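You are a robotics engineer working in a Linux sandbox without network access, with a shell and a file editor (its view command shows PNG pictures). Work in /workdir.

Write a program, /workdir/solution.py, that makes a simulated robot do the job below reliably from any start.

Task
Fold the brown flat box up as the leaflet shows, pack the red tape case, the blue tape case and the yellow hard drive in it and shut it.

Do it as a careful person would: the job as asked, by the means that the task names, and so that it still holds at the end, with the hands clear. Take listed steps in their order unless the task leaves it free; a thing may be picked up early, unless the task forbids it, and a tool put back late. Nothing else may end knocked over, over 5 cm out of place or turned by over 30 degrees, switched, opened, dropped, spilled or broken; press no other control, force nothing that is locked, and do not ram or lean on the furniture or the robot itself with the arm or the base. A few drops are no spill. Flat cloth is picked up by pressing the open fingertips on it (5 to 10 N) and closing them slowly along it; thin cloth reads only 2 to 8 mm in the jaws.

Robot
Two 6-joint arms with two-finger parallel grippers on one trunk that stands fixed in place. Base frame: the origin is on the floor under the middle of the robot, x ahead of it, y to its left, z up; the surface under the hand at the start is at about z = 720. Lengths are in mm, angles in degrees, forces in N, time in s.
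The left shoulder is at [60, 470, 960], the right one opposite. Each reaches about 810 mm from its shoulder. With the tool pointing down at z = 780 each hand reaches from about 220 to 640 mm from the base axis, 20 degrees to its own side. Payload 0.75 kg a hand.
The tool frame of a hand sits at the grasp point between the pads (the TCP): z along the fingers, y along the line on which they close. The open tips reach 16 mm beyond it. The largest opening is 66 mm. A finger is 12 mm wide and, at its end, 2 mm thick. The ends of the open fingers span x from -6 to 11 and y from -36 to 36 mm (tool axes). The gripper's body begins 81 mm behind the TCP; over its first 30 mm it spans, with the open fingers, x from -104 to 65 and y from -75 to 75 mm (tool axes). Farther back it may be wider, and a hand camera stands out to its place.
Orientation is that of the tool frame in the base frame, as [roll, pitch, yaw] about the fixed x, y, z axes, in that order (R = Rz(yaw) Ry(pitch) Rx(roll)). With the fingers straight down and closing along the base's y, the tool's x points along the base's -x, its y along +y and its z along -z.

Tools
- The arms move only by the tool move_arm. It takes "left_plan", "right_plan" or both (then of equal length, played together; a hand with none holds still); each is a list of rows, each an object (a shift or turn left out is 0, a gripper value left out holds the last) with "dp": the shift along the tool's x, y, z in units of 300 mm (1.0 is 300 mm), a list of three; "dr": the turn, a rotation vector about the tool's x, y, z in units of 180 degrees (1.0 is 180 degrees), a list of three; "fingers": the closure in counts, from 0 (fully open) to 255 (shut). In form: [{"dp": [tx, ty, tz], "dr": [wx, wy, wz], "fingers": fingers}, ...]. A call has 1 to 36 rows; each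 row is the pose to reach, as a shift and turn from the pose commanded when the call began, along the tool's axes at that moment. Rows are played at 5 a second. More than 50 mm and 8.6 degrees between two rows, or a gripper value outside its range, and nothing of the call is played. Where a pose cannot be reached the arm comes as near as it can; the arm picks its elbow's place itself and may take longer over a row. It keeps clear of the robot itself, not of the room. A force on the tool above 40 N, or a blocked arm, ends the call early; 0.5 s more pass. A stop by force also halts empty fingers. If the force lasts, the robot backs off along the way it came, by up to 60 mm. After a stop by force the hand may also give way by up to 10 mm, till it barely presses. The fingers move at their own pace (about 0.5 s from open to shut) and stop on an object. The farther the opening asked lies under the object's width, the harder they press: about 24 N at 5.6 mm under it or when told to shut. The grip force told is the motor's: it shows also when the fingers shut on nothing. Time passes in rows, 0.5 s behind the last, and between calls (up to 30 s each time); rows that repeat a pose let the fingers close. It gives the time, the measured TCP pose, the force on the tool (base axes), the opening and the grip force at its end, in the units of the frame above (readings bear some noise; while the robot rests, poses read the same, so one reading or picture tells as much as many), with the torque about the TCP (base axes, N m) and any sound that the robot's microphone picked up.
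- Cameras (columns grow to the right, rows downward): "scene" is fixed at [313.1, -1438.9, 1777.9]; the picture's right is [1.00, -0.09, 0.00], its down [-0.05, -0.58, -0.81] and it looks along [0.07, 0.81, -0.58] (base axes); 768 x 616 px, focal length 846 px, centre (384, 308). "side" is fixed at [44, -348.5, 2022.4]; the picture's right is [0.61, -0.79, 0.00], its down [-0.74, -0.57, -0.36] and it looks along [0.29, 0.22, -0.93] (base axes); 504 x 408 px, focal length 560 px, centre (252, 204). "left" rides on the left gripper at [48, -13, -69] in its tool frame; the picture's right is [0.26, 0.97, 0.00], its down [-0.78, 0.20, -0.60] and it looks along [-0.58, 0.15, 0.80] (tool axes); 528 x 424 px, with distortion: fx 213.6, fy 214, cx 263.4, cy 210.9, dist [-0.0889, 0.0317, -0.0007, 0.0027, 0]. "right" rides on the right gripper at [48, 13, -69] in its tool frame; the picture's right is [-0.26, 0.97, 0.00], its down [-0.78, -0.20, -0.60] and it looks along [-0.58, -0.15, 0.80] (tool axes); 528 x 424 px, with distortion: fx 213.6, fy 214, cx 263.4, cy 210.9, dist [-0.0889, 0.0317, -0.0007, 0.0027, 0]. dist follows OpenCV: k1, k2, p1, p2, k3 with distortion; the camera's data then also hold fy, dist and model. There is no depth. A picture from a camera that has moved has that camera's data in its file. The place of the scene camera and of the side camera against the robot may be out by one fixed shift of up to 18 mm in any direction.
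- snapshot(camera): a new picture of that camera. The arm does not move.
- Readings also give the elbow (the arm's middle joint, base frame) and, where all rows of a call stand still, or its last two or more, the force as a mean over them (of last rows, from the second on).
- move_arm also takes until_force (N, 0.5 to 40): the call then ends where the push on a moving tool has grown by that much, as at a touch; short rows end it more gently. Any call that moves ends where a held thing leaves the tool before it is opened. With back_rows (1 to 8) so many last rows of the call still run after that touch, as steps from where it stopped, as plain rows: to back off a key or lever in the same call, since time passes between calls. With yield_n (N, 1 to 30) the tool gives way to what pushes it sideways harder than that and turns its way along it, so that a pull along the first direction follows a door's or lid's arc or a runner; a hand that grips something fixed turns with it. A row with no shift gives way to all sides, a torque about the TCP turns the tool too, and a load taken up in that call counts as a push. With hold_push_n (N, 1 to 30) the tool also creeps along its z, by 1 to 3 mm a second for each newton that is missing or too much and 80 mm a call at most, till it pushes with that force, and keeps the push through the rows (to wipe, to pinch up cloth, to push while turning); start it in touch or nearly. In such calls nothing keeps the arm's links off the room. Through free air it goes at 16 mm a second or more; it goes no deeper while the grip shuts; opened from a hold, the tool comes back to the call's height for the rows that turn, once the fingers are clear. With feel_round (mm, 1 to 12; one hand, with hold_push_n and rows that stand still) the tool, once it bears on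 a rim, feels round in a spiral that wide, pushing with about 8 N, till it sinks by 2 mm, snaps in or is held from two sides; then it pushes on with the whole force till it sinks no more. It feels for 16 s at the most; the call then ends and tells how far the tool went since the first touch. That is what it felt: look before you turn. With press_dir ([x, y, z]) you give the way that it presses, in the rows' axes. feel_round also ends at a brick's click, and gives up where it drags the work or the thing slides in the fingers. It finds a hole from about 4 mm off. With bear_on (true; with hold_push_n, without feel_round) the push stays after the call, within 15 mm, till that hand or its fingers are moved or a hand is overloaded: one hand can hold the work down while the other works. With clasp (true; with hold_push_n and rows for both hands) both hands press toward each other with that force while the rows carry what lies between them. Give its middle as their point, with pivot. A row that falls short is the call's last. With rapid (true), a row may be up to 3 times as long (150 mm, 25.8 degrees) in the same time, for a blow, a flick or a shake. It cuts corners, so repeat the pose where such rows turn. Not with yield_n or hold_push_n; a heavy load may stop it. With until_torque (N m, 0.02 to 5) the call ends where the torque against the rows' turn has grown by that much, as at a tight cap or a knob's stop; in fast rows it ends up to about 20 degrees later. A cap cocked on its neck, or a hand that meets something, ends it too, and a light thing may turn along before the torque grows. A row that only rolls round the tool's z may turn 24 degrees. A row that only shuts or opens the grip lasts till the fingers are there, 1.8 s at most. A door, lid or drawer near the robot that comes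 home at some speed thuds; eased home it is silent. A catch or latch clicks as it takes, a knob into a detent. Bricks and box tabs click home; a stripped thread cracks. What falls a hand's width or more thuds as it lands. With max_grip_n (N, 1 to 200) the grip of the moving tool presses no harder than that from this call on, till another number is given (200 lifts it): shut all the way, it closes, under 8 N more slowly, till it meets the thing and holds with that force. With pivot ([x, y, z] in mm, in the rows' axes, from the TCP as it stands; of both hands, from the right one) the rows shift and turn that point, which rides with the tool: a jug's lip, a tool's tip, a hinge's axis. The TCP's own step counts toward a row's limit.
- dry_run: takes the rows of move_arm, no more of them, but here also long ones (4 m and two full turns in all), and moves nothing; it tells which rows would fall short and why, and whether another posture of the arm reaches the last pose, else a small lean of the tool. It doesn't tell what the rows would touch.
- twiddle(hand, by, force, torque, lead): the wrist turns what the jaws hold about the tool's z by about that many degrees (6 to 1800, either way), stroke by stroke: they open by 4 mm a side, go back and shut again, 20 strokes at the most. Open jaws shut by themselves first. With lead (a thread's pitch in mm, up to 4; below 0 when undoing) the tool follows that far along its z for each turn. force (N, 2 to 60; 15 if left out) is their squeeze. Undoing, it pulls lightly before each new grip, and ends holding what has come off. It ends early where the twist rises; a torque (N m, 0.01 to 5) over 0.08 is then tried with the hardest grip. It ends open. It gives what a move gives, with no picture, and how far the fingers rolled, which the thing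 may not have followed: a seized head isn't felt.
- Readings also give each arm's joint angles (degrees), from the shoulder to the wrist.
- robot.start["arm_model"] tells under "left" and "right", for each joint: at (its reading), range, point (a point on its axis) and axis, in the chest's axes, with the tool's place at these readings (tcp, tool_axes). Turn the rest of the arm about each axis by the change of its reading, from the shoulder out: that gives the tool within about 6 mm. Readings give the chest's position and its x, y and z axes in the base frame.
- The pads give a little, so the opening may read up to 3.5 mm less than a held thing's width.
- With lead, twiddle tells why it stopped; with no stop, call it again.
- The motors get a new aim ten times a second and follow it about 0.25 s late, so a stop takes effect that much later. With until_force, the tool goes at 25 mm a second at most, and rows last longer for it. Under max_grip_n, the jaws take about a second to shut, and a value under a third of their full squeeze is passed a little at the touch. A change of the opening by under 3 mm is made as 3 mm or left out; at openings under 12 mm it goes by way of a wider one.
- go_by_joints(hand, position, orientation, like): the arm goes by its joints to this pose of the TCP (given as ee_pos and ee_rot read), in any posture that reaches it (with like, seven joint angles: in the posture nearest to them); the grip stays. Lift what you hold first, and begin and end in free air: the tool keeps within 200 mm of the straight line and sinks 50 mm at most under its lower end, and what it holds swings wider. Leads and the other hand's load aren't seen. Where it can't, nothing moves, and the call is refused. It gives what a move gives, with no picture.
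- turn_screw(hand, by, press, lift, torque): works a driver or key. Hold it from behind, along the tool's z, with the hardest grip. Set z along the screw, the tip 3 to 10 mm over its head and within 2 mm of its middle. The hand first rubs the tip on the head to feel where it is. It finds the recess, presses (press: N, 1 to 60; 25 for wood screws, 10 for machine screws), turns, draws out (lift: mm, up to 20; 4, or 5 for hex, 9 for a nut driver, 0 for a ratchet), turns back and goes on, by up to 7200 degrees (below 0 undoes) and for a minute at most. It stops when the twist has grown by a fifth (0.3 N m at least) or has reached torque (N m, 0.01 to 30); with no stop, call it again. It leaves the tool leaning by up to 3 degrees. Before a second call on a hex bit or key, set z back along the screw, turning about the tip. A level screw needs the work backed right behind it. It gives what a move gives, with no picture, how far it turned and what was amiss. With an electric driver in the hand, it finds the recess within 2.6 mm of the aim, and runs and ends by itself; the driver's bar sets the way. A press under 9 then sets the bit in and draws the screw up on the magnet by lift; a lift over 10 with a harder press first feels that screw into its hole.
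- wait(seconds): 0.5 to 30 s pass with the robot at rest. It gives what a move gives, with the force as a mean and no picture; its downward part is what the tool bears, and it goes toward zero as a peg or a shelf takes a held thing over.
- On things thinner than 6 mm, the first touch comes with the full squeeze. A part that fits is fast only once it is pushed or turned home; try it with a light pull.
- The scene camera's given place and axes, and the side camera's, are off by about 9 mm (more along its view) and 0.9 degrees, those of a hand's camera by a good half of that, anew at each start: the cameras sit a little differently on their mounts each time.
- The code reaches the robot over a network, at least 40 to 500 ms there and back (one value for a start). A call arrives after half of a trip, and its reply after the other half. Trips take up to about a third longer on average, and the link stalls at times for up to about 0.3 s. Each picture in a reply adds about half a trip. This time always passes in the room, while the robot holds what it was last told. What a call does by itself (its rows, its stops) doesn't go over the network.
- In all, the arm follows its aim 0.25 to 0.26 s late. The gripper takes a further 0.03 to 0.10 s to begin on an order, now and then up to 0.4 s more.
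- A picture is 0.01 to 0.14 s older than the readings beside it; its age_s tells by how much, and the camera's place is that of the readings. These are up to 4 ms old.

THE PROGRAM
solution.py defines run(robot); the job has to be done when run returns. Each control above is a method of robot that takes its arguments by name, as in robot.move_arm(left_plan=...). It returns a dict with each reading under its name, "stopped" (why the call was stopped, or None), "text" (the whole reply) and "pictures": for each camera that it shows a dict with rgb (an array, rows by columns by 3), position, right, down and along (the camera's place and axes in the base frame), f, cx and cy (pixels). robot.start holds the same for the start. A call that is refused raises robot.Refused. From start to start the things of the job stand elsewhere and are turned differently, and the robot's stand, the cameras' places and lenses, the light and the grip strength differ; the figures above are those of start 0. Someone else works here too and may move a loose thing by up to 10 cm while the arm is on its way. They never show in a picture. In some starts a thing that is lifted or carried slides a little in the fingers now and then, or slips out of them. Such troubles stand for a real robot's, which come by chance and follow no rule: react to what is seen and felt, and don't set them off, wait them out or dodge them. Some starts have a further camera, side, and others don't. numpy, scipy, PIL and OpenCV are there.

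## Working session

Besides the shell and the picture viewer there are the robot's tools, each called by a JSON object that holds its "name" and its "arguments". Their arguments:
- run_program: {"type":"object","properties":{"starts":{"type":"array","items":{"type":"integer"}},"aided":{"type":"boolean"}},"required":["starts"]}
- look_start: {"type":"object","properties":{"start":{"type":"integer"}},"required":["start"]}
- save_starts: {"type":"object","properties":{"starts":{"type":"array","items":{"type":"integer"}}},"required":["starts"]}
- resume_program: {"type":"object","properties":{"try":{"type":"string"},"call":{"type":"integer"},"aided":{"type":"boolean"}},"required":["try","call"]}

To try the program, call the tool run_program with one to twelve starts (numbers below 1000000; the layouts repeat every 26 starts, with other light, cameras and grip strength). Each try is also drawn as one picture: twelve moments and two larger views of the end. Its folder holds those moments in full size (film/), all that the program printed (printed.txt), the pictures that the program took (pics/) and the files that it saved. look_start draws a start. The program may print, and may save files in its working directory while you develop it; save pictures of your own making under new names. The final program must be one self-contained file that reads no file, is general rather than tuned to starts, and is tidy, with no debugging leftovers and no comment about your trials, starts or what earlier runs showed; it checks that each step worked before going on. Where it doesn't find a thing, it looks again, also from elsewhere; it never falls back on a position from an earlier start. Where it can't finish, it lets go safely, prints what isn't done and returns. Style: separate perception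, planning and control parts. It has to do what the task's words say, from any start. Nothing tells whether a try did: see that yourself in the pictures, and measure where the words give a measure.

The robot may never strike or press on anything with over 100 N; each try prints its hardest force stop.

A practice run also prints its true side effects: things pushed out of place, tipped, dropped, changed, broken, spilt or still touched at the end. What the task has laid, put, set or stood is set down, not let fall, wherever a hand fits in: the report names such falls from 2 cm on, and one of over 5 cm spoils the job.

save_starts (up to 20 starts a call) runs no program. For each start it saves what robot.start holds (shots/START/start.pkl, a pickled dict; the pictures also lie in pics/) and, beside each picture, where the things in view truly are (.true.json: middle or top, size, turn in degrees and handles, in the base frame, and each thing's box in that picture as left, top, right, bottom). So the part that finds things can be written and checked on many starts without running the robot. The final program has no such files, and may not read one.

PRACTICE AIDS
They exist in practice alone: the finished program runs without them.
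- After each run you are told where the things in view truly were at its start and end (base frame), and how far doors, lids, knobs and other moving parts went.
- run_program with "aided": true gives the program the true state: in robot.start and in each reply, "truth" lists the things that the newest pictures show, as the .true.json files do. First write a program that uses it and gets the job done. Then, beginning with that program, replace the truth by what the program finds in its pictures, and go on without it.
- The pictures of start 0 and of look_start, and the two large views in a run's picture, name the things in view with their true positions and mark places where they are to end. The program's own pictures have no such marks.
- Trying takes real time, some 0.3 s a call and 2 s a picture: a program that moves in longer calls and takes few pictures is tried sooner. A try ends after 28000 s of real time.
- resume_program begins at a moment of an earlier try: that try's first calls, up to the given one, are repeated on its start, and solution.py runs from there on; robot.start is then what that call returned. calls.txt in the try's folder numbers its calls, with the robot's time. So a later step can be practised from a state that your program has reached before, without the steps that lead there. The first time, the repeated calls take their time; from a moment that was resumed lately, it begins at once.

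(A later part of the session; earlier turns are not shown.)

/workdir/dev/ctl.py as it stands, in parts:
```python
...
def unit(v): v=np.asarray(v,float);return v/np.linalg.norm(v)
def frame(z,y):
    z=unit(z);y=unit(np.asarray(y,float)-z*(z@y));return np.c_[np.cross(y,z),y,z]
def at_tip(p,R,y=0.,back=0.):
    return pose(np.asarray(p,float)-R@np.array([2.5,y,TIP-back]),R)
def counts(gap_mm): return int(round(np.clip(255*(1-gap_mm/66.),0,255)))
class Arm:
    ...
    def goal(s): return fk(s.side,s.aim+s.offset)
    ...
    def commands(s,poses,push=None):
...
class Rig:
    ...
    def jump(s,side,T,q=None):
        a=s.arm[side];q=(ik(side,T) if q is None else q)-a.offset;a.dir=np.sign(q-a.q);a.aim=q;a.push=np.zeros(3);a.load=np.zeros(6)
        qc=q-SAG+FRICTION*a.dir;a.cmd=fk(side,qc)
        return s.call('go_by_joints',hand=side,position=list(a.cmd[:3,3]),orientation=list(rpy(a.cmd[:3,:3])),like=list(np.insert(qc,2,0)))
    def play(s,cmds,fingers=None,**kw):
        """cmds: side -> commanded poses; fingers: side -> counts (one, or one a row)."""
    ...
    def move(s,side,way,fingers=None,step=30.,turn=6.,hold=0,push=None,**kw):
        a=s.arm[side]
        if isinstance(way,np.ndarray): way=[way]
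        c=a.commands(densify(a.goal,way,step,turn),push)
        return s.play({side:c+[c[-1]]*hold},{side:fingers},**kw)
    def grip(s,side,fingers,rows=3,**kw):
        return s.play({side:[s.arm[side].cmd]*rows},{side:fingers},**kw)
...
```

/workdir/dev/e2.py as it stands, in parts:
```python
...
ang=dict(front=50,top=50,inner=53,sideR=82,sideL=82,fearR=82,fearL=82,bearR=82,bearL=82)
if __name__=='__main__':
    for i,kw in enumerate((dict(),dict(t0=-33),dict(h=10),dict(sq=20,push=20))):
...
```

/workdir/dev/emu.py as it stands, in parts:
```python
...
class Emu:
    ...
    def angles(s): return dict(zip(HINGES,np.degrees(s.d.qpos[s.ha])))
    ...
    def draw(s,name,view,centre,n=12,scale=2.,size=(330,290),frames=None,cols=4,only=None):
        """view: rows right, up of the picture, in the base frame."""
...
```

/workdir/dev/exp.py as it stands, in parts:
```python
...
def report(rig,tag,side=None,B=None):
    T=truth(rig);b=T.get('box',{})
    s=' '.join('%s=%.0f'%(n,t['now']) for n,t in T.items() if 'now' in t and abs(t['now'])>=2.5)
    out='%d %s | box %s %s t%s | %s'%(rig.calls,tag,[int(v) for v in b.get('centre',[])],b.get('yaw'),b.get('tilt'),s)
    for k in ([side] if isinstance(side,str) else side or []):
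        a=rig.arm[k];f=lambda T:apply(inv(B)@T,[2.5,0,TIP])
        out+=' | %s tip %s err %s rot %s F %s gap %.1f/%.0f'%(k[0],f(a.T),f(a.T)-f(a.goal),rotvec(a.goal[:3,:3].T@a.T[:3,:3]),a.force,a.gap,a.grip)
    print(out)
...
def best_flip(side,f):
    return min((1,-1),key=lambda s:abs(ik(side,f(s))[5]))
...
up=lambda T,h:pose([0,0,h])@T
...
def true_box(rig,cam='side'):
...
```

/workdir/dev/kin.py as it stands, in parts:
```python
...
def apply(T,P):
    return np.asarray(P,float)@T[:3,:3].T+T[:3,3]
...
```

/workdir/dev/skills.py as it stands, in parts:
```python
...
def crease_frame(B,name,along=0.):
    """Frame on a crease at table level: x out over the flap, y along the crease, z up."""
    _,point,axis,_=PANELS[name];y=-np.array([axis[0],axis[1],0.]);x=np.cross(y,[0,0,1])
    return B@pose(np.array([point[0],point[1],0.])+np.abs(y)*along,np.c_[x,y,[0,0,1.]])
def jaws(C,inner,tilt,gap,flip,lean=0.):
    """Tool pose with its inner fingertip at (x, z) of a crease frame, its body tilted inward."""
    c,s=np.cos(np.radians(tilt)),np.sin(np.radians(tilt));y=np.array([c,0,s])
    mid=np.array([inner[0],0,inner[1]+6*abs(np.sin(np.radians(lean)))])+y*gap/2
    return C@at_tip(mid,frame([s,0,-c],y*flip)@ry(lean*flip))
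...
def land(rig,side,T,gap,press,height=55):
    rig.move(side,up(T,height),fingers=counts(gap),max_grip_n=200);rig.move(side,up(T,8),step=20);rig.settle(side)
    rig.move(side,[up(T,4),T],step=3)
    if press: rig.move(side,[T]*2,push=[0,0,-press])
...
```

```bash
cd /workdir/dev
cat > e3.py <<'E'
from skills import *
from emu import Emu
import time,sys
def ear_axes(B,name):
    sx=1 if name[-1]=='R' else -1;sy=-1 if name[0]=='f' else 1
    return apply(B,[sx*101.5,sy*73.2,0]),-sx*B[:3,0],-sy*B[:3,1]
def ear_pose(B,name,psi,gap,flip,P=(21,21),lean=(10,10),z=CARD):
    H,u,v=ear_axes(B,name);Z=np.array([0,0,1.])
    ax=unit(Z+np.tan(np.radians(lean[0]))*u+np.tan(np.radians(lean[1]))*v)
    R=frame(-ax,(np.cos(np.radians(psi))*u+np.sin(np.radians(psi))*v)*flip)
    a=H+P[0]*u+P[1]*v+Z*(z+6*abs(R[2,0]))
    return at_tip(a+R[:,1]*flip*gap/2,R)
def fold_ear(rig,side,B,name,flip,P=(21,21),lean=(10,10),press=12,hold=8,p0=-135,p1=-45,report=report):
    f=lambda psi,g:ear_pose(B,name,psi,g,flip,P,lean)
    land(rig,side,f(p0,65),65,press)
    S=np.linspace(0,1,12)[1:];psi=np.r_[p0+(p1-p0)*S,[p1]*3];G=np.r_[65-41*S,16,8,0]
    rig.move(side,[f(p,g) for p,g in zip(psi,G)],fingers=[counts(g) for g in G],turn=9,hold=hold);report(rig,'shut',side,B)
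    G=[10,20,30,40,45];psi=[p1,p1,p1-8,p1-16,p1-24]
    rig.move(side,[f(p,g) for p,g in zip(psi,G)],fingers=[counts(g) for g in G],turn=9);report(rig,'open',side,B)
    rig.move(side,[up(rig.arm[side].goal,h) for h in (10,60)],push=[0,0,0]);report(rig,'rest',side,B)
if __name__=='__main__':
  for name in ('fearR','bearR','fearL','bearL'):
    robot=Emu((400,-150,-178),angles=dict(sideR=81,sideL=81,fearR=-5,fearL=-5,bearR=-5,bearL=-5));robot.film=True;rig=Rig(robot);R='right'
    B=true_box(rig);flip=best_flip(R,lambda s:ear_pose(B,name,-90,40,s));rig.jump(R,up(ear_pose(B,name,-135,65,flip),90));robot.frames=[]
    fold_ear(rig,R,B,name,flip)
    if name=='fearR': robot.draw('a',[B[:3,0],B[:3,1]],apply(B,[85,-70,0]),n=20,cols=5,size=(280,260),scale=1.5,only=('floor','sideR','fearR'))
E
time python3 e3.py
```

```text
7 shut | box [385, -171, 723] 170.2 t1 | sideR=81 fearR=122 bearR=-5 sideL=81 fearL=-5 bearL=-5 | r tip [ 79.9 -52.5   4.8] err [-0.6 -0.3  0.4] rot [-0.5 -0.2 -0.6] F [-0.4  1.8  9.9] gap 1.5/32
8 open | box [389, -170, 721] 171.7 t0 | sideR=80 fearR=72 bearR=-5 sideL=81 fearL=-5 bearL=-5 | r tip [ 77.4 -67.2   5.7] err [ 5.4  5.7 -0.7] rot [1.4 0.6 0.3] F [-3.8 -5.5 18. ] gap 45.7/3
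9 rest | box [389, -170, 721] 171.9 t0 | sideR=81 fearR=68 bearR=-5 sideL=81 fearL=-5 bearL=-5 | r tip [ 72.2 -73.   66.4] err [ 0.2 -0.1 -0.1] rot [ 0.  0. -0.] F [0. 0. 0.] gap 45.0/0
7 shut | box [374, -124, 721] -161.0 t0 | sideR=84 fearR=-5 bearR=117 sideL=81 fearL=-5 bearL=-5 | r tip [80.7 53.7  4.3] err [ 0.2  1.5 -0.2] rot [0.1 0.3 0.3] F [ 0.5 -2.3 14.9] gap 1.6/32
8 open | box [385, -131, 721] -165.1 t0 | sideR=80 fearR=-5 bearR=73 sideL=81 fearL=-5 bearL=-5 | r tip [76.3 68.4  6.2] err [ 4.2 -4.6 -0.3] rot [-0.5  0.2 -0.4] F [-3.5  3.  11.5] gap 45.5/2
9 rest | box [386, -134, 721] -165.2 t0 | sideR=81 fearR=-5 bearR=66 sideL=81 fearL=-5 bearL=-5 | r tip [71.9 73.  66.4] err [-0.1  0.1 -0.1] rot [ 0.  -0.   0.1] F [0. 0. 0.] gap 45.0/0
7 shut | box [417, -170, 723] -164.7 t1 | sideR=81 fearR=-5 bearR=-5 sideL=81 fearL=120 bearL=-5 | r tip [-78.7 -53.9   4.9] err [ 1.8 -1.7  0.4] rot [-0.5  0.1  0.6] F [-1.7  0.6  5.8] gap 1.5/32
8 open | box [421, -175, 721] -164.9 t0 | sideR=81 fearR=-5 bearR=-5 sideL=81 fearL=67 bearL=-5 | r tip [-76.8 -67.    6.1] err [-4.8  5.9 -0.4] rot [ 0.8 -0.2 -0.5] F [ 2.2 -1.7 11.9] gap 45.2/1
9 rest | box [418, -175, 721] -164.7 t0 | sideR=81 fearR=-5 bearR=-5 sideL=81 fearL=67 bearL=-5 | r tip [-72.5 -72.4  66.4] err [-0.5  0.5 -0.1] rot [ 0.2 -0.1 -0.2] F [0. 0. 0.] gap 45.0/0
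7 shut | box [418, -124, 721] 165.4 t0 | sideR=81 fearR=-5 bearR=-5 sideL=82 fearL=-5 bearL=119 | r tip [-75.6  52.8   4.3] err [ 4.9  0.6 -0.2] rot [ 0.9  0.2 -0.5] F [-4.7 -1.  15.2] gap 1.6/32
8 open | box [420, -123, 721] 166.3 t0 | sideR=81 fearR=-5 bearR=-5 sideL=81 fearL=-5 bearL=66 | r tip [-73.2  69.1   6.2] err [-1.2 -3.9 -0.3] rot [-0.7 -0.1  0.3] F [2.2 2.6 8.8] gap 45.3/1
9 rest | box [417, -125, 721] 166.2 t0 | sideR=81 fearR=-5 bearR=-5 sideL=81 fearL=-5 bearL=66 | r tip [-72.   72.9  66.4] err [-0.   0.  -0.1] rot [0. 0. 0.] F [0. 0. 0.] gap 45.0/0
real	0m8.028s
user	0m7.981s
sys	0m0.113s
```

```bash
cd /workdir/dev; cat > e4.py <<'E'
from skills import *
from emu import Emu
import time,sys
d=lambda a:np.array([np.cos(np.radians(a)),np.sin(np.radians(a))])
Z=np.array([0,0,1.])
def ear_axes(B,name):
    sx=1 if name[-1]=='R' else -1;sy=-1 if name[0]=='f' else 1
    return apply(B,[sx*101.5,sy*73.2,0]),-sx*B[:3,0],-sy*B[:3,1]
def stick(side,p,tilt,toward=None,spin=0.):
    """shut tool leaning toward its shoulder (or a direction)"""
    h=SHOULDER[side]-p if toward is None else np.array(toward,float);h[2]=0;h=unit(h)
    z=-(Z*np.cos(np.radians(tilt))+h*np.sin(np.radians(tilt)))
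    return frame(z,np.cross(h,Z))@rz(spin)
def hold(rig,side,p,R,press=20):
    T=at_tip(p+Z*6*abs(R[2,0]),R);rig.jump(side,up(T,90));rig.move(side,up(T,8),fingers=255);rig.move(side,[up(T,3),T],step=3);rig.move(side,[T]*2,push=[0,0,-press]);return T
def sweep_ear(rig,side,B,name,R,end=135,r=41,hold=5):
    H,u,v=ear_axes(B,name);ax=-R[:,2]/-R[2,2]
    f=lambda a,z=22,r=r:at_tip(H+r*(np.sin(np.radians(a))*u-np.cos(np.radians(a))*v)+Z*40-ax*(40-z),R)
    rig.move(side,[up(rig.arm[side].goal,0),up(f(-50),50),f(-50)],fingers=255)
    rig.move(side,[f(a) for a in np.linspace(-50,end,12)[1:]],hold=hold);report(rig,'over',side,B)
    rig.move(side,[f(a) for a in np.linspace(end,45,5)[1:]]+[up(f(45),50)]);report(rig,'rest',side,B)
def on_inner(f,a,s):
    return np.array([0,1.5])+42.9*d(f)+6.9*d(f+a/2)+s*d(f+a)+1.5*d(f+a-90)
def roll_front(rig,side,C,rest,flip,tilt=-30,s=28,end=150,path=None,g=45):
    P=[on_inner(0,rest,s)+[22,0]]+[on_inner(f,a,s) for f,a in((25,rest),(50,rest),(75,rest),(90,rest+10))]
    T=[jaws(C,p,tilt,0,flip) for p in P]
    rig.jump(side,up(T[0],80));rig.move(side,T[0],fingers=255);rig.robot.frames=[];rig.move(side,T[1:],step=12);report(rig,'up',side,C)
    cfg=[(92,90),(93,105),(92,120),(91,135),(90,end)];P=[on_inner(f,a,s) for f,a in cfg];G=[20,40,g]+[(4-p[0])/np.cos(np.radians(tilt)) for p in P[3:]]
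    way=[jaws(C,p,tilt,g,flip) for p,g in zip(P,G)]
    for T,g in zip(way,G): rig.move(side,T,fingers=counts(g));report(rig,'roll',side,C)
if __name__=='__main__':
    robot=Emu((380,-170,-178),angles=dict(sideR=81,sideL=81,fearR=-5,fearL=-5,bearR=-5,bearL=-5));robot.film=True;rig=Rig(robot);R='right';L='left'
    B=true_box(rig);p=apply(B,[0,-150,3]);hold(rig,L,p,stick(L,p,25));report(rig,'hold',L,B)
    rig.jump(R,at_tip(apply(B,[0,0,80]),stick(R,p,15)))
    for name in ('fearR','bearR','fearL','bearL'): sweep_ear(rig,R,B,name,stick(R,ear_axes(B,name)[0],15 if name[-1]=='L' else 0))
    a=robot.angles();a.update(top=32,inner=32)
    robot=Emu((380,-170,-178),angles=a);robot.film=True;rig=Rig(robot);B=true_box(rig);C=crease_frame(B,'front',30)
    p=apply(B,[0,0,3]);hold(rig,R,p,stick(R,p,30,B[:3,1]))
    flip=best_flip(L,lambda s:jaws(C,[0,50],-30,0,s));roll_front(rig,L,C,64,flip)
    rig.grip(L,255,max_grip_n=15);report(rig,'pinch',L,C)
    Rr=rig.arm[R].goal[:3,:3];rig.move(R,at_tip(apply(B,[0,-35,7]),Rr),push=[0,0,0]);report(rig,'near',R,C)
    for y in (-50,-60,-67,-72): rig.move(R,at_tip(apply(B,[0,y,7]),Rr),step=5);report(rig,'push',R,C)
    print(robot.latched)
    robot.draw('a',[C[:3,0],[0,0,1]],apply(C,[0,0,55]),n=20,cols=5,size=(280,240),scale=1.6,only=('floor','front','top','inner','fearR'))
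E
time python3 e4.py | cut -c1-250
```

```text
5 hold | box [379, -169, 721] -178.0 t0 | sideR=81 fearR=-5 bearR=-5 sideL=81 fearL=-5 bearL=-5 | l tip [   0.  -150.2    4.7] err [ 0.  -0.2 -0.9] rot [-0.   0.1  0.1] F [-1.9  2.8 33.1] gap -1.6/19
8 over | box [380, -171, 721] -178.0 t0 | sideR=81 fearR=141 bearR=-5 sideL=81 fearL=-5 bearL=-5 | r tip [ 71.1 -51.1  26.2] err [-1.4 -6.9  4.2] rot [-0.2 -1.2  0.2] F [0.4 3.8 1.4] gap -1.6/19
9 rest | box [380, -172, 721] -177.9 t0 | sideR=81 fearR=80 bearR=-5 sideL=81 fearL=-5 bearL=-5 | r tip [  72.9 -102.5   71.9] err [ 0.4 -0.3 -0.1] rot [-0.1 -0.   0.1] F [0. 0. 0.] gap -1.6/19
11 over | box [381, -172, 721] -177.8 t0 | sideR=77 fearR=80 bearR=143 sideL=81 fearL=-5 bearL=-5 | r tip [71.4 46.6 22.1] err [-1.1  2.4  0.1] rot [0.1 0.2 0. ] F [ 1.  -2.8  0.7] gap -1.7/18
12 rest | box [381, -172, 721] -177.8 t0 | sideR=81 fearR=80 bearR=82 sideL=81 fearL=-5 bearL=-5 | r tip [ 72.2 102.1  72.1] err [-0.3 -0.1  0.1] rot [ 0. -0. -0.] F [0. 0. 0.] gap -1.6/19
14 over | box [381, -173, 721] -177.6 t0 | sideR=81 fearR=80 bearR=82 sideL=85 fearL=133 bearL=-5 | r tip [-76.7 -54.5  27.6] err [-0.5 -7.1  5.6] rot [-0.3 -1.  -0.3] F [-0.6  3.2  2.1] gap -1.7/18
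15 rest | box [381, -173, 721] -177.5 t0 | sideR=81 fearR=80 bearR=82 sideL=81 fearL=75 bearL=-5 | r tip [ -76.3 -105.2   71.9] err [-0.1  0.1 -0.1] rot [ 0.  -0.  -0.1] F [0. 0. 0.] gap -1.6/19
17 over | box [381, -173, 721] -177.3 t0 | sideR=81 fearR=80 bearR=82 sideL=80 fearL=75 bearL=145 | r tip [-76.6  45.   21.3] err [ 0.3  3.  -0.7] rot [0.2 0.3 0.1] F [-0.8 -2.4  1.2] gap -1.6/18
18 rest | box [381, -173, 721] -177.2 t0 | sideR=81 fearR=80 bearR=82 sideL=81 fearL=75 bearL=82 | r tip [-76.9 100.3  71.9] err [-0.1  0.2 -0.1] rot [0.1 0.  0.2] F [0. 0. 0.] gap -1.6/19
8 up | box [379, -170, 721] -177.8 t0 | front=18 top=32 inner=32 sideR=81 fearR=80 bearR=82 sideL=81 fearL=75 bearL=82 | l tip [-30.6   0.   59.1] err [0. 0. 0.] rot [-0.  0.  0.] F [0. 0. 0.] gap -1.6/19
9 roll | box [379, -170, 721] -177.8 t0 | front=18 top=32 inner=32 sideR=81 fearR=80 bearR=82 sideL=81 fearL=75 bearL=82 | l tip [-26.3   0.7  44.6] err [-0.3  0.7  0. ] rot [-0.   0.   0.1] F [0. 0. 0.] gap 19.9/0
10 roll | box [379, -170, 721] -177.8 t0 | front=17 top=32 inner=32 sideR=81 fearR=80 bearR=82 sideL=81 fearL=75 bearL=82 | l tip [-17.1   0.3  28.7] err [ 0.6  0.3 -2.3] rot [-0.2  0.1 -0.1] F [-0.1 -0.   0.3] gap 40.1/0
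11 roll | box [379, -170, 721] -177.8 t0 | front=11 top=30 inner=30 sideR=81 fearR=80 bearR=82 sideL=81 fearL=75 bearL=82 | l tip [-13.   -0.   22.6] err [-0.3 -0.  -0.2] rot [ 0.  0. -0.] F [ 0.3 -0.1  1.1] gap 45.0/0
12 roll | box [379, -170, 721] -177.8 t0 | front=12 top=30 inner=31 sideR=81 fearR=80 bearR=82 sideL=81 fearL=75 bearL=82 | l tip [-12.8  -0.5  20.8] err [-0.9 -0.5  2.1] rot [ 0.2 -0.1 -0. ] F [-0.3 -0.   1. ] gap 36.4/0
13 roll | box [379, -170, 721] -177.8 t0 | front=12 top=29 inner=29 sideR=81 fearR=80 bearR=82 sideL=81 fearL=75 bearL=82 | l tip [-9.6 -0.2 16. ] err [-0.7 -0.2  0.8] rot [ 0.1 -0.  -0. ] F [ 0.4 -0.4  0.6] gap 29.9/0
14 pinch | box [379, -170, 721] -177.8 t0 | front=18 top=32 inner=32 sideR=81 fearR=80 bearR=82 sideL=81 fearL=75 bearL=82 | l tip [-9.2 -0.  15.5] err [-0.2 -0.   0.3] rot [ 0.1 -0.  -0. ] F [0. 0. 0.] gap -1.5/15
15 near | box [378, -161, 721] -177.7 t0 | front=18 top=32 inner=32 sideR=81 fearR=80 bearR=82 sideL=81 fearL=75 bearL=82 | r tip [-38.7 -34.3  17.3] err [ 2.8 -4.3 10.3] rot [ 0.9 -0.7 -0.5] F [0. 0. 0.] gap -1.6/19
16 push | box [378, -161, 721] -177.7 t0 | front=18 top=32 inner=32 sideR=81 fearR=80 bearR=82 sideL=81 fearL=75 bearL=82 | r tip [-26.5 -30.    7. ] err [-0. -0.  0.] rot [ 0. -0. -0.] F [0. 0. 0.] gap -1.6/19
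17 push | box [378, -161, 721] -177.7 t0 | front=18 top=32 inner=32 sideR=81 fearR=80 bearR=82 sideL=81 fearL=75 bearL=82 | r tip [-16.5 -30.    7. ] err [-0.  0. -0.] rot [-0.  0. -0.] F [0. 0. 0.] gap -1.6/19
18 push | box [378, -161, 721] -177.7 t0 | front=18 top=32 inner=32 sideR=81 fearR=80 bearR=82 sideL=81 fearL=75 bearL=82 | r tip [ -9.5 -30.    7. ] err [-0.  0. -0.] rot [-0.  0. -0.] F [0. 0. 0.] gap -1.6/19
19 push | box [378, -161, 721] -177.7 t0 | front=18 top=32 inner=32 sideR=81 fearR=80 bearR=82 sideL=81 fearL=75 bearL=82 | r tip [ -4.5 -30.    7. ] err [-0.  0. -0.] rot [-0.  0. -0.] F [0. 0. 0.] gap -1.6/19
False
real	0m8.434s
user	0m8.580s
sys	0m0.059s
```

View /workdir/viz/a.png

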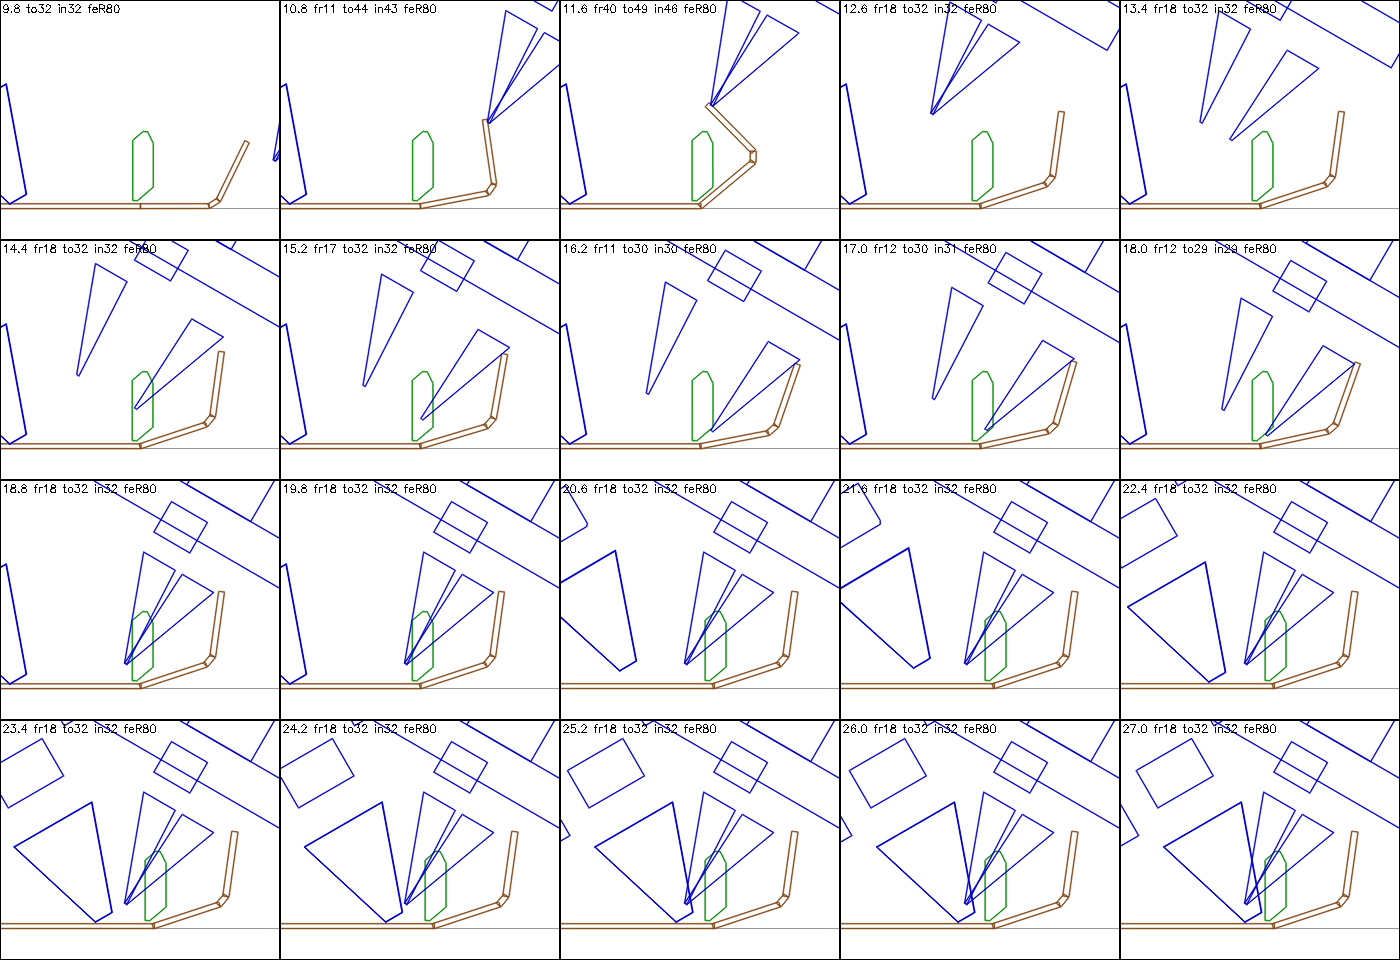

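```bash
cd /workdir/dev; cat > e5.py <<'E'
from e4 import *
def lower(C,b,tilt,g,flip): return jaws(C,np.array(b)-g*d(tilt),tilt,g,flip)
def run_keys(rig,side,C,keys,flip,tag,each=False,**kw):
    """keys: (lower tip, tilt, gap)"""
    A=rig.arm[side];way=[];G=[];prev=A.key
    for k in keys:
        k=np.r_[k[0],k[1],k[2]].astype(float);n=int(np.ceil(max(np.abs(k-prev)/[10,10,7,12])))
        for t in np.arange(1,n+1)/n: x=prev+(k-prev)*t;way.append(lower(C,x[:2],x[2],x[3],flip));G.append(counts(x[3]))
        prev=k
        if each: rig.move(side,way,fingers=G,turn=9,**kw);report(rig,tag,side,C);way=[];G=[]
    A.key=prev
    if way: rig.move(side,way,fingers=G,turn=9,**kw);report(rig,tag,side,C)
def scoop(rig,side,C,flip,s=22,t1=-55,t2=-25,end=145):
    A=rig.arm[side];T=lower(C,(62,6),-30,66,flip);A.key=np.array([62,6,-30,66.])
    rig.jump(side,up(T,80));rig.move(side,T,fingers=0);rig.robot.frames=[]
    run_keys(rig,side,C,[((44,6),-30,66)]+[(arc(36,f,1.5),t,66) for f,t in((30,-33),(50,-40),(70,-48),(94,t1))],flip,'up')
    keys=[]
    for a,t in zip((70,90,110,130,end),np.linspace(t1,t2,5)):
        p=on_inner(90,a,s);g=(-1-p[0])/np.cos(np.radians(t));keys.append((p+g*d(t),t,g))
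    run_keys(rig,side,C,keys,flip,'roll',each=True)
if __name__=='__main__':
    a=dict(sideR=81,sideL=81,fearR=78,fearL=78,bearR=80,bearL=80,front=15,top=28,inner=28);R='right';L='left'
    robot=Emu((380,-170,-178),angles=a);robot.film=True;rig=Rig(robot);B=true_box(rig);C=crease_frame(B,'front',30)
    p=apply(B,[-20,10,3]);hold(rig,R,p,stick(R,p,25,B[:3,1],90),15);report(rig,'hold',R,C)
    flip=best_flip(L,lambda s:jaws(C,[0,50],-30,0,s));scoop(rig,L,C,flip)
    Rr=rig.arm[R].goal[:3,:3];rig.move(R,at_tip(apply(B,[-20,10,7]),Rr),push=[0,0,0]);report(rig,'free',R,C)
    for y in (-35,-50,-60,-67,-72): rig.move(R,at_tip(apply(B,[-20,y,6]),Rr),step=8);report(rig,'push',R,C)
    print(robot.latched)
    robot.draw('a',[C[:3,0],[0,0,1]],apply(C,[0,0,55]),n=20,cols=5,size=(280,240),scale=1.6,only=('floor','front','top','inner','fearR'))
E
time python3 e5.py | sed 's/bear.=[0-9]* //g' | cut -c1-250
```

```text
5 hold | box [380, -169, 721] -178.0 t0 | front=15 top=28 inner=28 sideR=81 fearR=78 sideL=81 fearL=78 | r tip [-86.4 -50.1   3.2] err [ 0.1 -0.1  0.2] rot [ 0. -0. -0.] F [ 0.2  0.  15.7] gap -1.6/19
8 up | box [380, -170, 721] -178.1 t0 | front=29 top=68 inner=65 sideR=82 fearR=92 sideL=82 fearL=92 | l tip [-20.   -1.4  70.9] err [-0.  -1.4  6.4] rot [0.5 0.  0. ] F [-3.6  8.5  7.4] gap 65.9/0
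9 roll | box [380, -169, 721] -178.2 t0 | top=34 inner=35 sideR=81 fearR=78 sideL=81 fearL=78 | l tip [-13.5  -1.   45.6] err [-0.9 -1.   3.1] rot [ 0.3 -0.1  0.1] F [-0.5  0.9  2. ] gap 40.3/1
10 roll | box [380, -169, 721] -178.2 t0 | front=4 top=33 inner=33 sideR=81 fearR=78 sideL=81 fearL=78 | l tip [-14.5  -0.6  38.4] err [-0.6 -0.6  1.7] rot [ 0.2 -0.1  0. ] F [-0.3  0.3  0.9] gap 38.2/0
11 roll | box [380, -169, 721] -178.2 t0 | front=8 top=33 inner=33 sideR=81 fearR=78 sideL=81 fearL=78 | l tip [-14.    0.   31.6] err [-0.1  0.   0.2] rot [ 0. -0.  0.] F [-0.1  0.   0.1] gap 33.6/0
12 roll | box [380, -169, 721] -178.2 t0 | front=9 top=33 inner=34 sideR=81 fearR=78 sideL=81 fearL=78 | l tip [-12.5   0.   27. ] err [-0.  0.  0.] rot [0. 0. 0.] F [0. 0. 0.] gap 27.4/0
13 roll | box [380, -169, 721] -178.2 t0 | front=9 top=33 inner=34 sideR=81 fearR=78 sideL=81 fearL=78 | l tip [-10.7   0.   24.8] err [-0.  0.  0.] rot [0. 0. 0.] F [0. 0. 0.] gap 21.5/0
14 free | box [380, -170, 721] -178.2 t0 | front=9 top=33 inner=34 sideR=81 fearR=78 sideL=81 fearL=78 | r tip [-85.8 -50.9   7.5] err [ 0.7 -0.9  0.5] rot [-0.1 -0.1  0. ] F [0. 0. 0.] gap -1.6/19
15 push | box [380, -170, 721] -178.2 t0 | front=9 top=33 inner=34 sideR=81 fearR=78 sideL=81 fearL=78 | r tip [-41.5 -50.    6. ] err [-0. -0.  0.] rot [-0. -0. -0.] F [0. 0. 0.] gap -1.6/19
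16 push | box [380, -170, 721] -178.2 t0 | front=9 top=33 inner=34 sideR=81 fearR=78 sideL=81 fearL=78 | r tip [-26.5 -50.    6. ] err [-0.  0. -0.] rot [-0.  0. -0.] F [0. 0. 0.] gap -1.6/19
17 push | box [380, -170, 721] -178.2 t0 | front=9 top=33 inner=34 sideR=81 fearR=78 sideL=81 fearL=78 | r tip [-16.5 -50.    6. ] err [-0.  0. -0.] rot [-0.  0. -0.] F [0. 0. 0.] gap -1.6/19
18 push | box [380, -170, 721] -178.2 t0 | front=9 top=33 inner=34 sideR=81 fearR=78 sideL=81 fearL=78 | r tip [ -9.5 -50.    6. ] err [-0.  0. -0.] rot [-0.  0. -0.] F [0. 0. 0.] gap -1.6/19
19 push | box [380, -170, 721] -178.2 t0 | front=9 top=33 inner=34 sideR=81 fearR=78 sideL=81 fearL=78 | r tip [ -4.5 -50.    6. ] err [-0.  0. -0.] rot [-0.  0. -0.] F [0. 0. 0.] gap -1.6/19
False
real	0m2.786s
user	0m2.790s
sys	0m0.099s
```

View /workdir/viz/a.png

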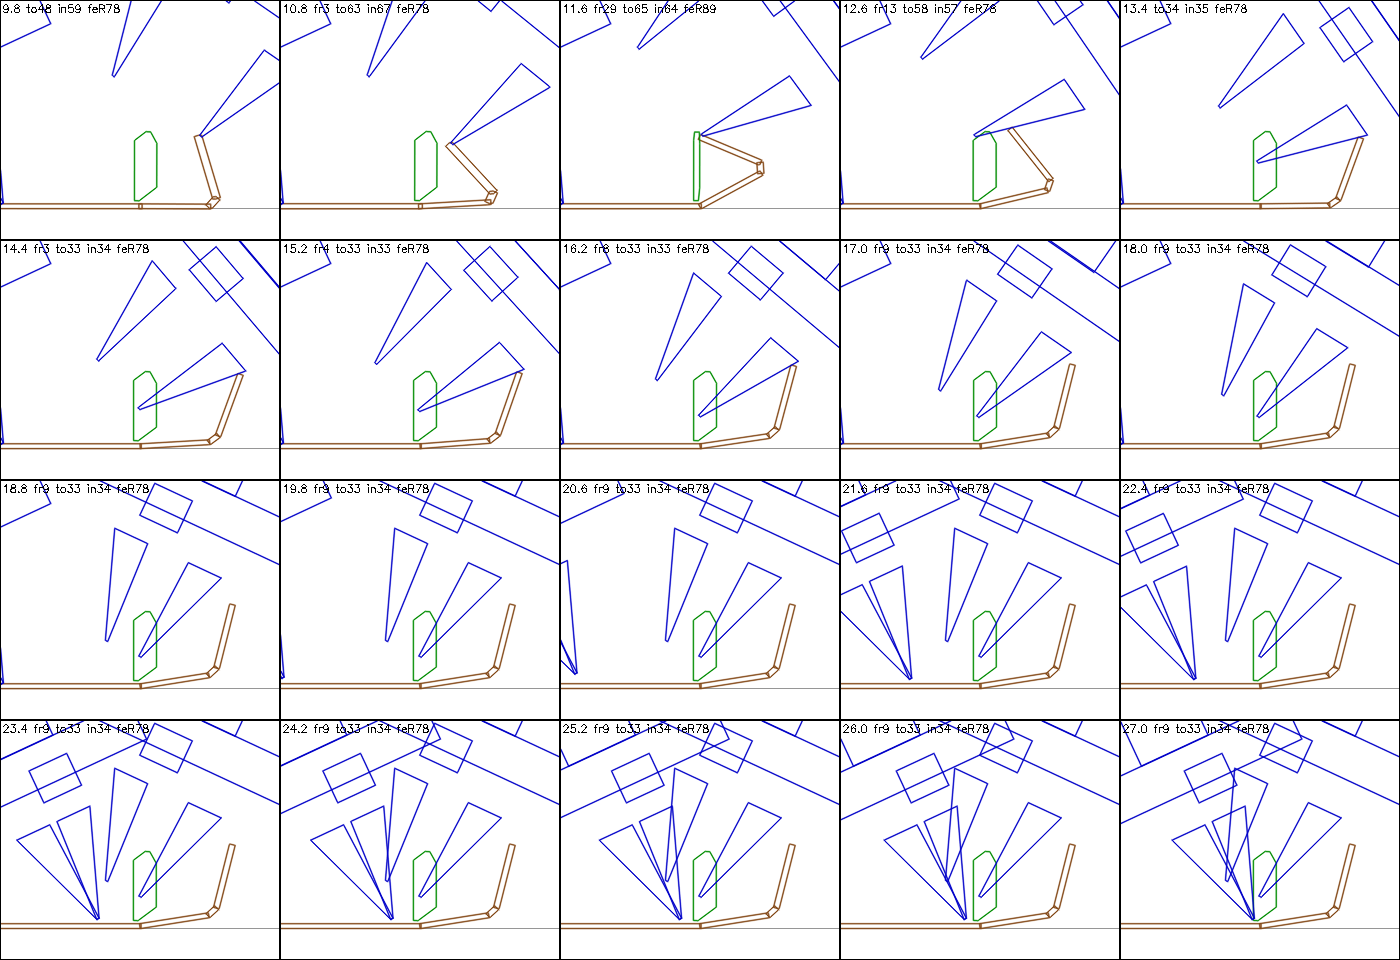

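```bash
cd /workdir/dev; sed -i 's/(62,6)/(80,6)/; s/\[62,6,/[80,6,/' e5.py; time python3 e5.py | sed 's/bear.=[0-9]* //g' | cut -c1-250
```

```text
5 hold | box [380, -169, 721] -178.0 t0 | front=15 top=28 inner=28 sideR=81 fearR=78 sideL=81 fearL=78 | r tip [-86.4 -50.1   3.2] err [ 0.1 -0.1  0.2] rot [ 0. -0. -0.] F [ 0.2  0.  15.7] gap -1.6/19
8 up | box [380, -171, 721] -178.0 t0 | front=63 top=28 inner=28 sideR=80 fearR=83 sideL=80 fearL=83 | l tip [-8.2 -3.8 50.9] err [ 11.8  -3.8 -13.6] rot [-1.7 -0.  -0.5] F [-3.3 15.2  3.9] gap 66.8/4
9 roll | box [380, -176, 721] -177.6 t0 | front=34 top=46 inner=52 sideR=81 fearR=78 sideL=81 fearL=78 | l tip [ 0.3 -3.  31.2] err [ 12.9  -3.  -11.3] rot [-1.7  0.  -0.2] F [-5.9 15.9  8.5] gap 44.2/16
10 roll | box [377, -177, 721] -177.0 t0 | front=41 top=45 inner=55 sideR=81 fearR=78 sideL=81 fearL=78 | l tip [-5.8  0.8 30.7] err [ 8.1  0.8 -5.9] rot [-1.1  0.6  0. ] F [-8.8 20.5 10.7] gap 44.0/24
11 roll | box [371, -178, 721] -175.6 t0 | front=49 top=41 inner=58 sideR=81 fearR=79 sideL=81 fearL=79 | l tip [-11.3   7.5  30.8] err [ 2.6  7.5 -0.6] rot [-0.8  1.3  0.4] F [-11.1  22.4  10.7] gap 44.3/33
12 roll | box [375, -177, 721] -176.9 t0 | front=53 top=41 inner=61 sideR=80 fearR=80 sideL=81 fearL=81 | l tip [-11.9   2.1  29.2] err [0.6 2.1 2.2] rot [-0.2  0.5 -0.9] F [-5.8 10.6 10.9] gap 43.1/33
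13 roll | box [378, -176, 721] -177.7 t0 | front=54 top=43 inner=66 sideR=81 fearR=81 sideL=81 fearL=81 | l tip [-9.2 -1.5 25.6] err [ 1.5 -1.5  0.8] rot [-0.2 -0.  -0.5] F [1.8 2.4 1.1] gap 42.4/33
14 free | box [376, -180, 722] -176.7 t0 | front=50 top=44 inner=69 sideR=83 fearR=81 sideL=82 fearL=81 | r tip [-85.9 -51.1   7.6] err [ 0.6 -1.1  0.6] rot [-0.1 -0.1 -0.1] F [0. 0. 0.] gap -1.6/19
15 push | box [377, -180, 722] -175.9 t0 | front=49 top=43 inner=70 sideR=83 fearR=81 sideL=83 fearL=81 | r tip [-41.5 -50.    6. ] err [-0. -0.  0.] rot [-0. -0. -0.] F [0. 0. 0.] gap -1.6/19
16 push | box [377, -180, 722] -175.5 t0 | front=48 top=43 inner=70 sideR=83 fearR=81 sideL=83 fearL=81 | r tip [-26.5 -50.    6. ] err [-0.  0. -0.] rot [-0.  0. -0.] F [0. 0. 0.] gap -1.6/19
17 push | box [378, -180, 722] -174.8 t0 | front=48 top=42 inner=71 sideR=83 fearR=81 sideL=83 fearL=81 | r tip [-17.5 -50.4   6.2] err [-1.  -0.4  0.2] rot [ 0.  0. -0.] F [-0.2 -1.5  1.1] gap -1.6/18
18 push | box [383, -179, 721] -173.3 t0 | front=42 top=43 inner=77 sideR=86 fearR=82 sideL=86 fearL=82 | r tip [-13.1 -52.1   7.2] err [-3.6 -2.1  1.2] rot [ 0.1 -0.1 -0. ] F [-0.6 -5.1  3.8] gap -1.7/18
19 push | box [385, -178, 721] -172.7 t0 | front=39 top=43 inner=81 sideR=88 fearR=84 sideL=88 fearL=84 | r tip [-10.  -53.    7.8] err [-5.5 -3.   1.8] rot [ 0.2 -0.1 -0. ] F [-1.2 -7.8  5.7] gap -1.7/18
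False
real	0m4.403s
user	0m4.525s
sys	0m0.085s
```

View /workdir/viz/a.png

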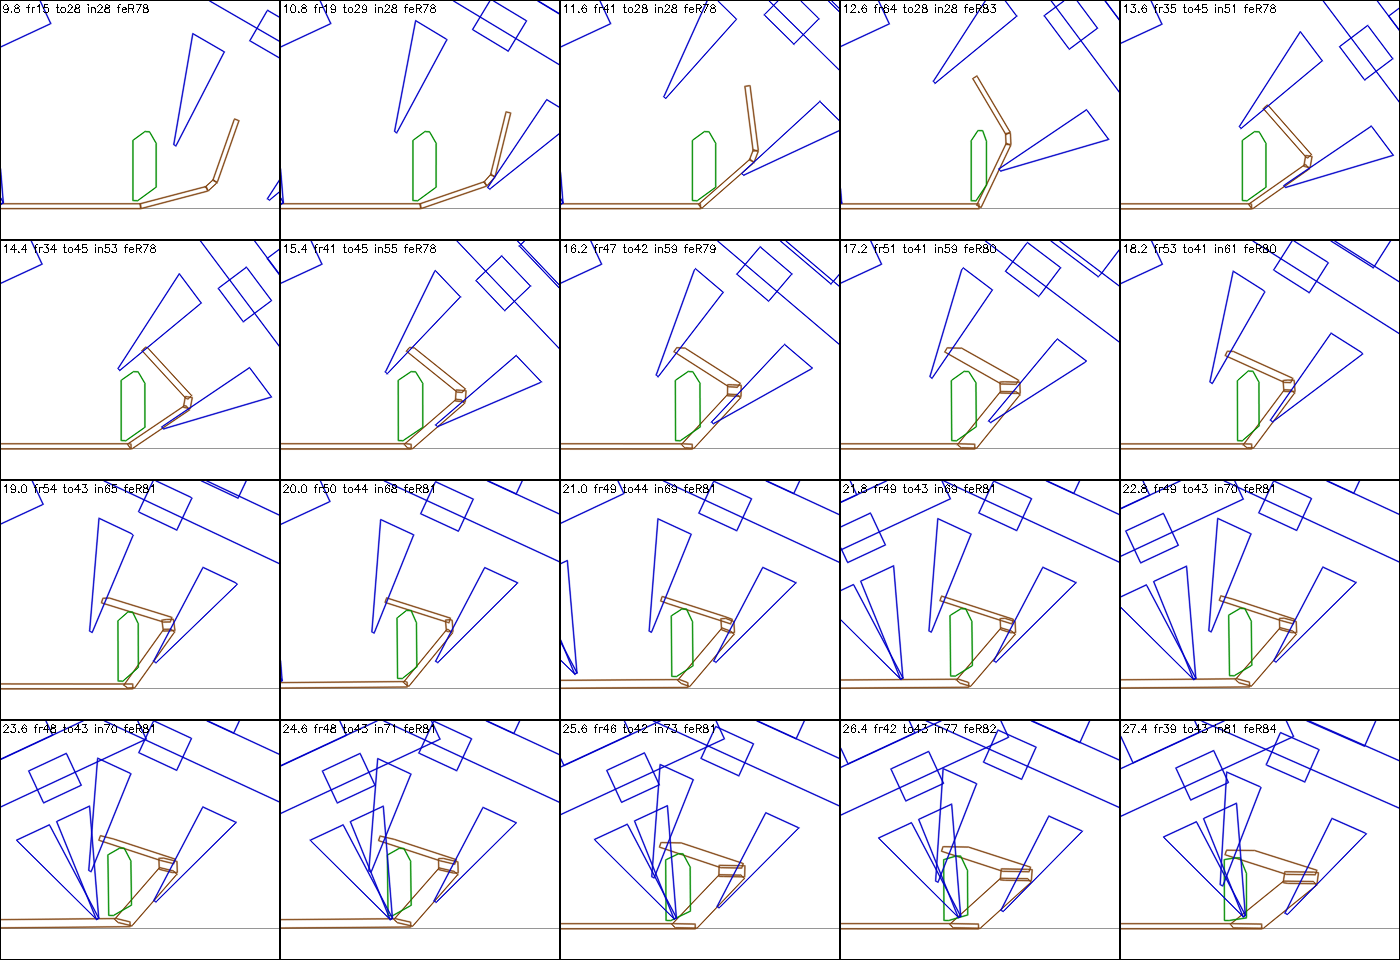

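```bash
cd /workdir/dev; cat > e5.py <<'E'
from e4 import *
def lower(C,b,tilt,g,flip): return jaws(C,np.array(b)-g*d(tilt),tilt,g,flip)
def run_keys(rig,side,C,keys,flip,tag,each=False,**kw):
    """keys: (lower tip, tilt, gap, push)"""
    A=rig.arm[side];cm=[];G=[];prev=A.key
    def go():
        rig.play({side:cm},{side:G},**kw);report(rig,tag,side,C);cm.clear();G.clear()
    for k in keys:
        k=np.r_[k[0],k[1],k[2],k[3] if len(k)>3 else (0,0)].astype(float);n=int(np.ceil(max(np.abs(k-prev)/[10,10,7,12,5,5])))
        for t in np.arange(1,n+1)/n:
            x=prev+(k-prev)*t;cm+=A.commands([lower(C,x[:2],x[2],x[3],flip)],C[:3,0]*x[4]+Z*x[5]);G.append(counts(x[3]))
        prev=k
        if each: go()
    A.key=prev
    if cm: go()
def scoop(rig,side,C,flip,s=22,t1=-55,t2=-25,end=145):
    A=rig.arm[side];T=lower(C,(80,7),-30,66,flip);A.key=np.array([80,7,-30,66.,0,0])
    rig.jump(side,up(T,80));rig.move(side,T,fingers=0);rig.robot.frames=[]
    run_keys(rig,side,C,[((44,7),-30,66)]+[(arc(38,f,1.5),t,66,d(f+90)*(2.2+.1*f)) for f,t in((30,-33),(50,-40),(70,-48),(92,t1))],flip,'up')
    keys=[]
    for a,t,F in zip((70,90,110,130,end),np.linspace(t1,t2,5),((-11,-2),(-11,-10),(-11,-13),(-8,-14),(-5,-14))):
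        p=on_inner(90,a,s);g=(.5-p[0])/np.cos(np.radians(t));keys.append((p+g*d(t),t,g,F))
    run_keys(rig,side,C,keys,flip,'roll',each=True)
if __name__=='__main__':
    a=dict(sideR=81,sideL=81,fearR=78,fearL=78,bearR=80,bearL=80,front=15,top=28,inner=28);R='right';L='left'
    robot=Emu((380,-170,-178),angles=a);robot.film=True;rig=Rig(robot);B=true_box(rig);C=crease_frame(B,'front',30)
    p=apply(B,[-20,10,3]);hold(rig,R,p,stick(R,p,25,B[:3,1],90),20);report(rig,'hold',R,C)
    flip=best_flip(L,lambda s:jaws(C,[0,50],-30,0,s));scoop(rig,L,C,flip)
    Rr=rig.arm[R].goal[:3,:3];rig.move(R,at_tip(apply(B,[-20,10,7]),Rr),push=[0,0,0]);report(rig,'free',R,C)
    for y in (-35,-50,-60,-67,-72): rig.move(R,at_tip(apply(B,[-20,y,6]),Rr),step=8);report(rig,'push',R,C)
    print(robot.latched)
    robot.draw('a',[C[:3,0],[0,0,1]],apply(C,[0,0,55]),n=20,cols=5,size=(280,200),scale=1.6,only=('floor','front','top','inner','fearR'))
E
time python3 e5.py | sed 's/bear.=[0-9]* //g' | cut -c1-250
```

```text
5 hold | box [380, -169, 721] -178.0 t0 | front=15 top=28 inner=28 sideR=81 fearR=78 sideL=81 fearL=78 | r tip [-86.4 -50.1   3.2] err [ 0.1 -0.1  0.2] rot [ 0. -0. -0.] F [ 0.2 -0.  20.5] gap -1.6/19
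8 up | box [382, -170, 721] -178.6 t0 | front=89 top=27 inner=28 sideR=80 fearR=91 sideL=80 fearL=91 | l tip [-17.3  -5.   68.1] err [ 1.5 -5.   1.6] rot [ 0.1 -0.5  0. ] F [ 2.  11.4  1.1] gap 66.6/3
9 roll | box [387, -171, 721] 180.0 t0 | front=91 top=28 inner=28 sideR=80 fearR=95 sideL=81 fearL=95 | l tip [-12.4 -12.6  58.6] err [ -0.5 -12.6  17.2] rot [ 1.6 -1.1 -0.2] F [ 2.8 15.2 11.2] gap 42.8/1
10 roll | box [387, -172, 721] -180.0 t0 | front=88 top=37 inner=37 sideR=81 fearR=91 sideL=82 fearL=91 | l tip [-12.6 -11.2  43.4] err [  0.5 -11.2   7.6] rot [ 0.7 -1.2 -0.2] F [ 1.  14.3 17.1] gap 41.2/3
11 roll | box [386, -172, 721] -179.5 t0 | front=89 top=52 inner=48 sideR=84 fearR=94 sideL=84 fearL=94 | l tip [-13.4  -9.   34.7] err [-0.2 -9.   3.9] rot [ 0.6 -1.  -0.4] F [ 4.4  7.2 11.9] gap 36.3/2
12 roll | box [381, -172, 721] -179.2 t0 | front=88 top=63 inner=56 sideR=86 fearR=92 sideL=86 fearL=92 | l tip [-12.9  -4.3  30.5] err [-1.1 -4.3  4. ] rot [ 0.5 -0.6  0.3] F [ 1.1  7.7 15.3] gap 30.8/7
13 roll | box [376, -173, 721] -178.2 t0 | front=87 top=75 inner=62 sideR=88 fearR=89 sideL=88 fearL=89 | l tip [-11.8   1.8  27.1] err [-1.8  1.8  2.7] rot [0.2 0.1 0.2] F [-1.8  6.1 15.8] gap 25.1/9
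14 free | box [372, -175, 721] -177.6 t0 | front=87 top=74 inner=62 sideR=88 fearR=89 sideL=88 fearL=89 | r tip [-85.9 -50.6   7.4] err [ 0.6 -0.6  0.4] rot [-0.1 -0.1  0.1] F [0. 0. 0.] gap -1.6/19
15 push | box [370, -176, 721] -177.2 t0 | front=86 top=74 inner=63 sideR=88 fearR=89 sideL=88 fearL=89 | r tip [-41.5 -50.    6. ] err [-0. -0.  0.] rot [-0. -0. -0.] F [0. 0. 0.] gap -1.6/19
16 push | box [371, -175, 721] -175.9 t0 | front=87 top=76 inner=71 sideR=88 fearR=89 sideL=88 fearL=89 | r tip [-33.2 -50.3   3.3] err [-6.7 -0.3 -2.7] rot [0.6 0.3 0. ] F [ 0.  -5.3  0.6] gap -1.7/18
17 push | box [374, -170, 721] -173.3 t0 | front=87 top=76 inner=75 sideR=89 fearR=89 sideL=88 fearL=89 | r tip [-25.7 -52.4   3.3] err [-9.2 -2.4 -2.7] rot [0.7 0.1 0.1] F [ 0.9 -8.   2. ] gap -1.7/18
18 push | box [376, -167, 721] -171.2 t0 | front=87 top=77 inner=78 sideR=89 fearR=89 sideL=88 fearL=89 | r tip [-19.6 -53.3   3.3] err [-10.1  -3.3  -2.7] rot [0.8 0.  0.2] F [ 1.3 -6.9  0.7] gap -1.7/18
19 push | box [378, -164, 721] -169.6 t0 | front=87 top=78 inner=80 sideR=89 fearR=89 sideL=88 fearL=89 | r tip [-14.6 -53.7   3.3] err [-10.1  -3.7  -2.7] rot [ 0.8 -0.   0.2] F [ 1.4 -7.4  1. ] gap -1.7/18
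False
real	0m4.418s
user	0m4.565s
sys	0m0.058s
```

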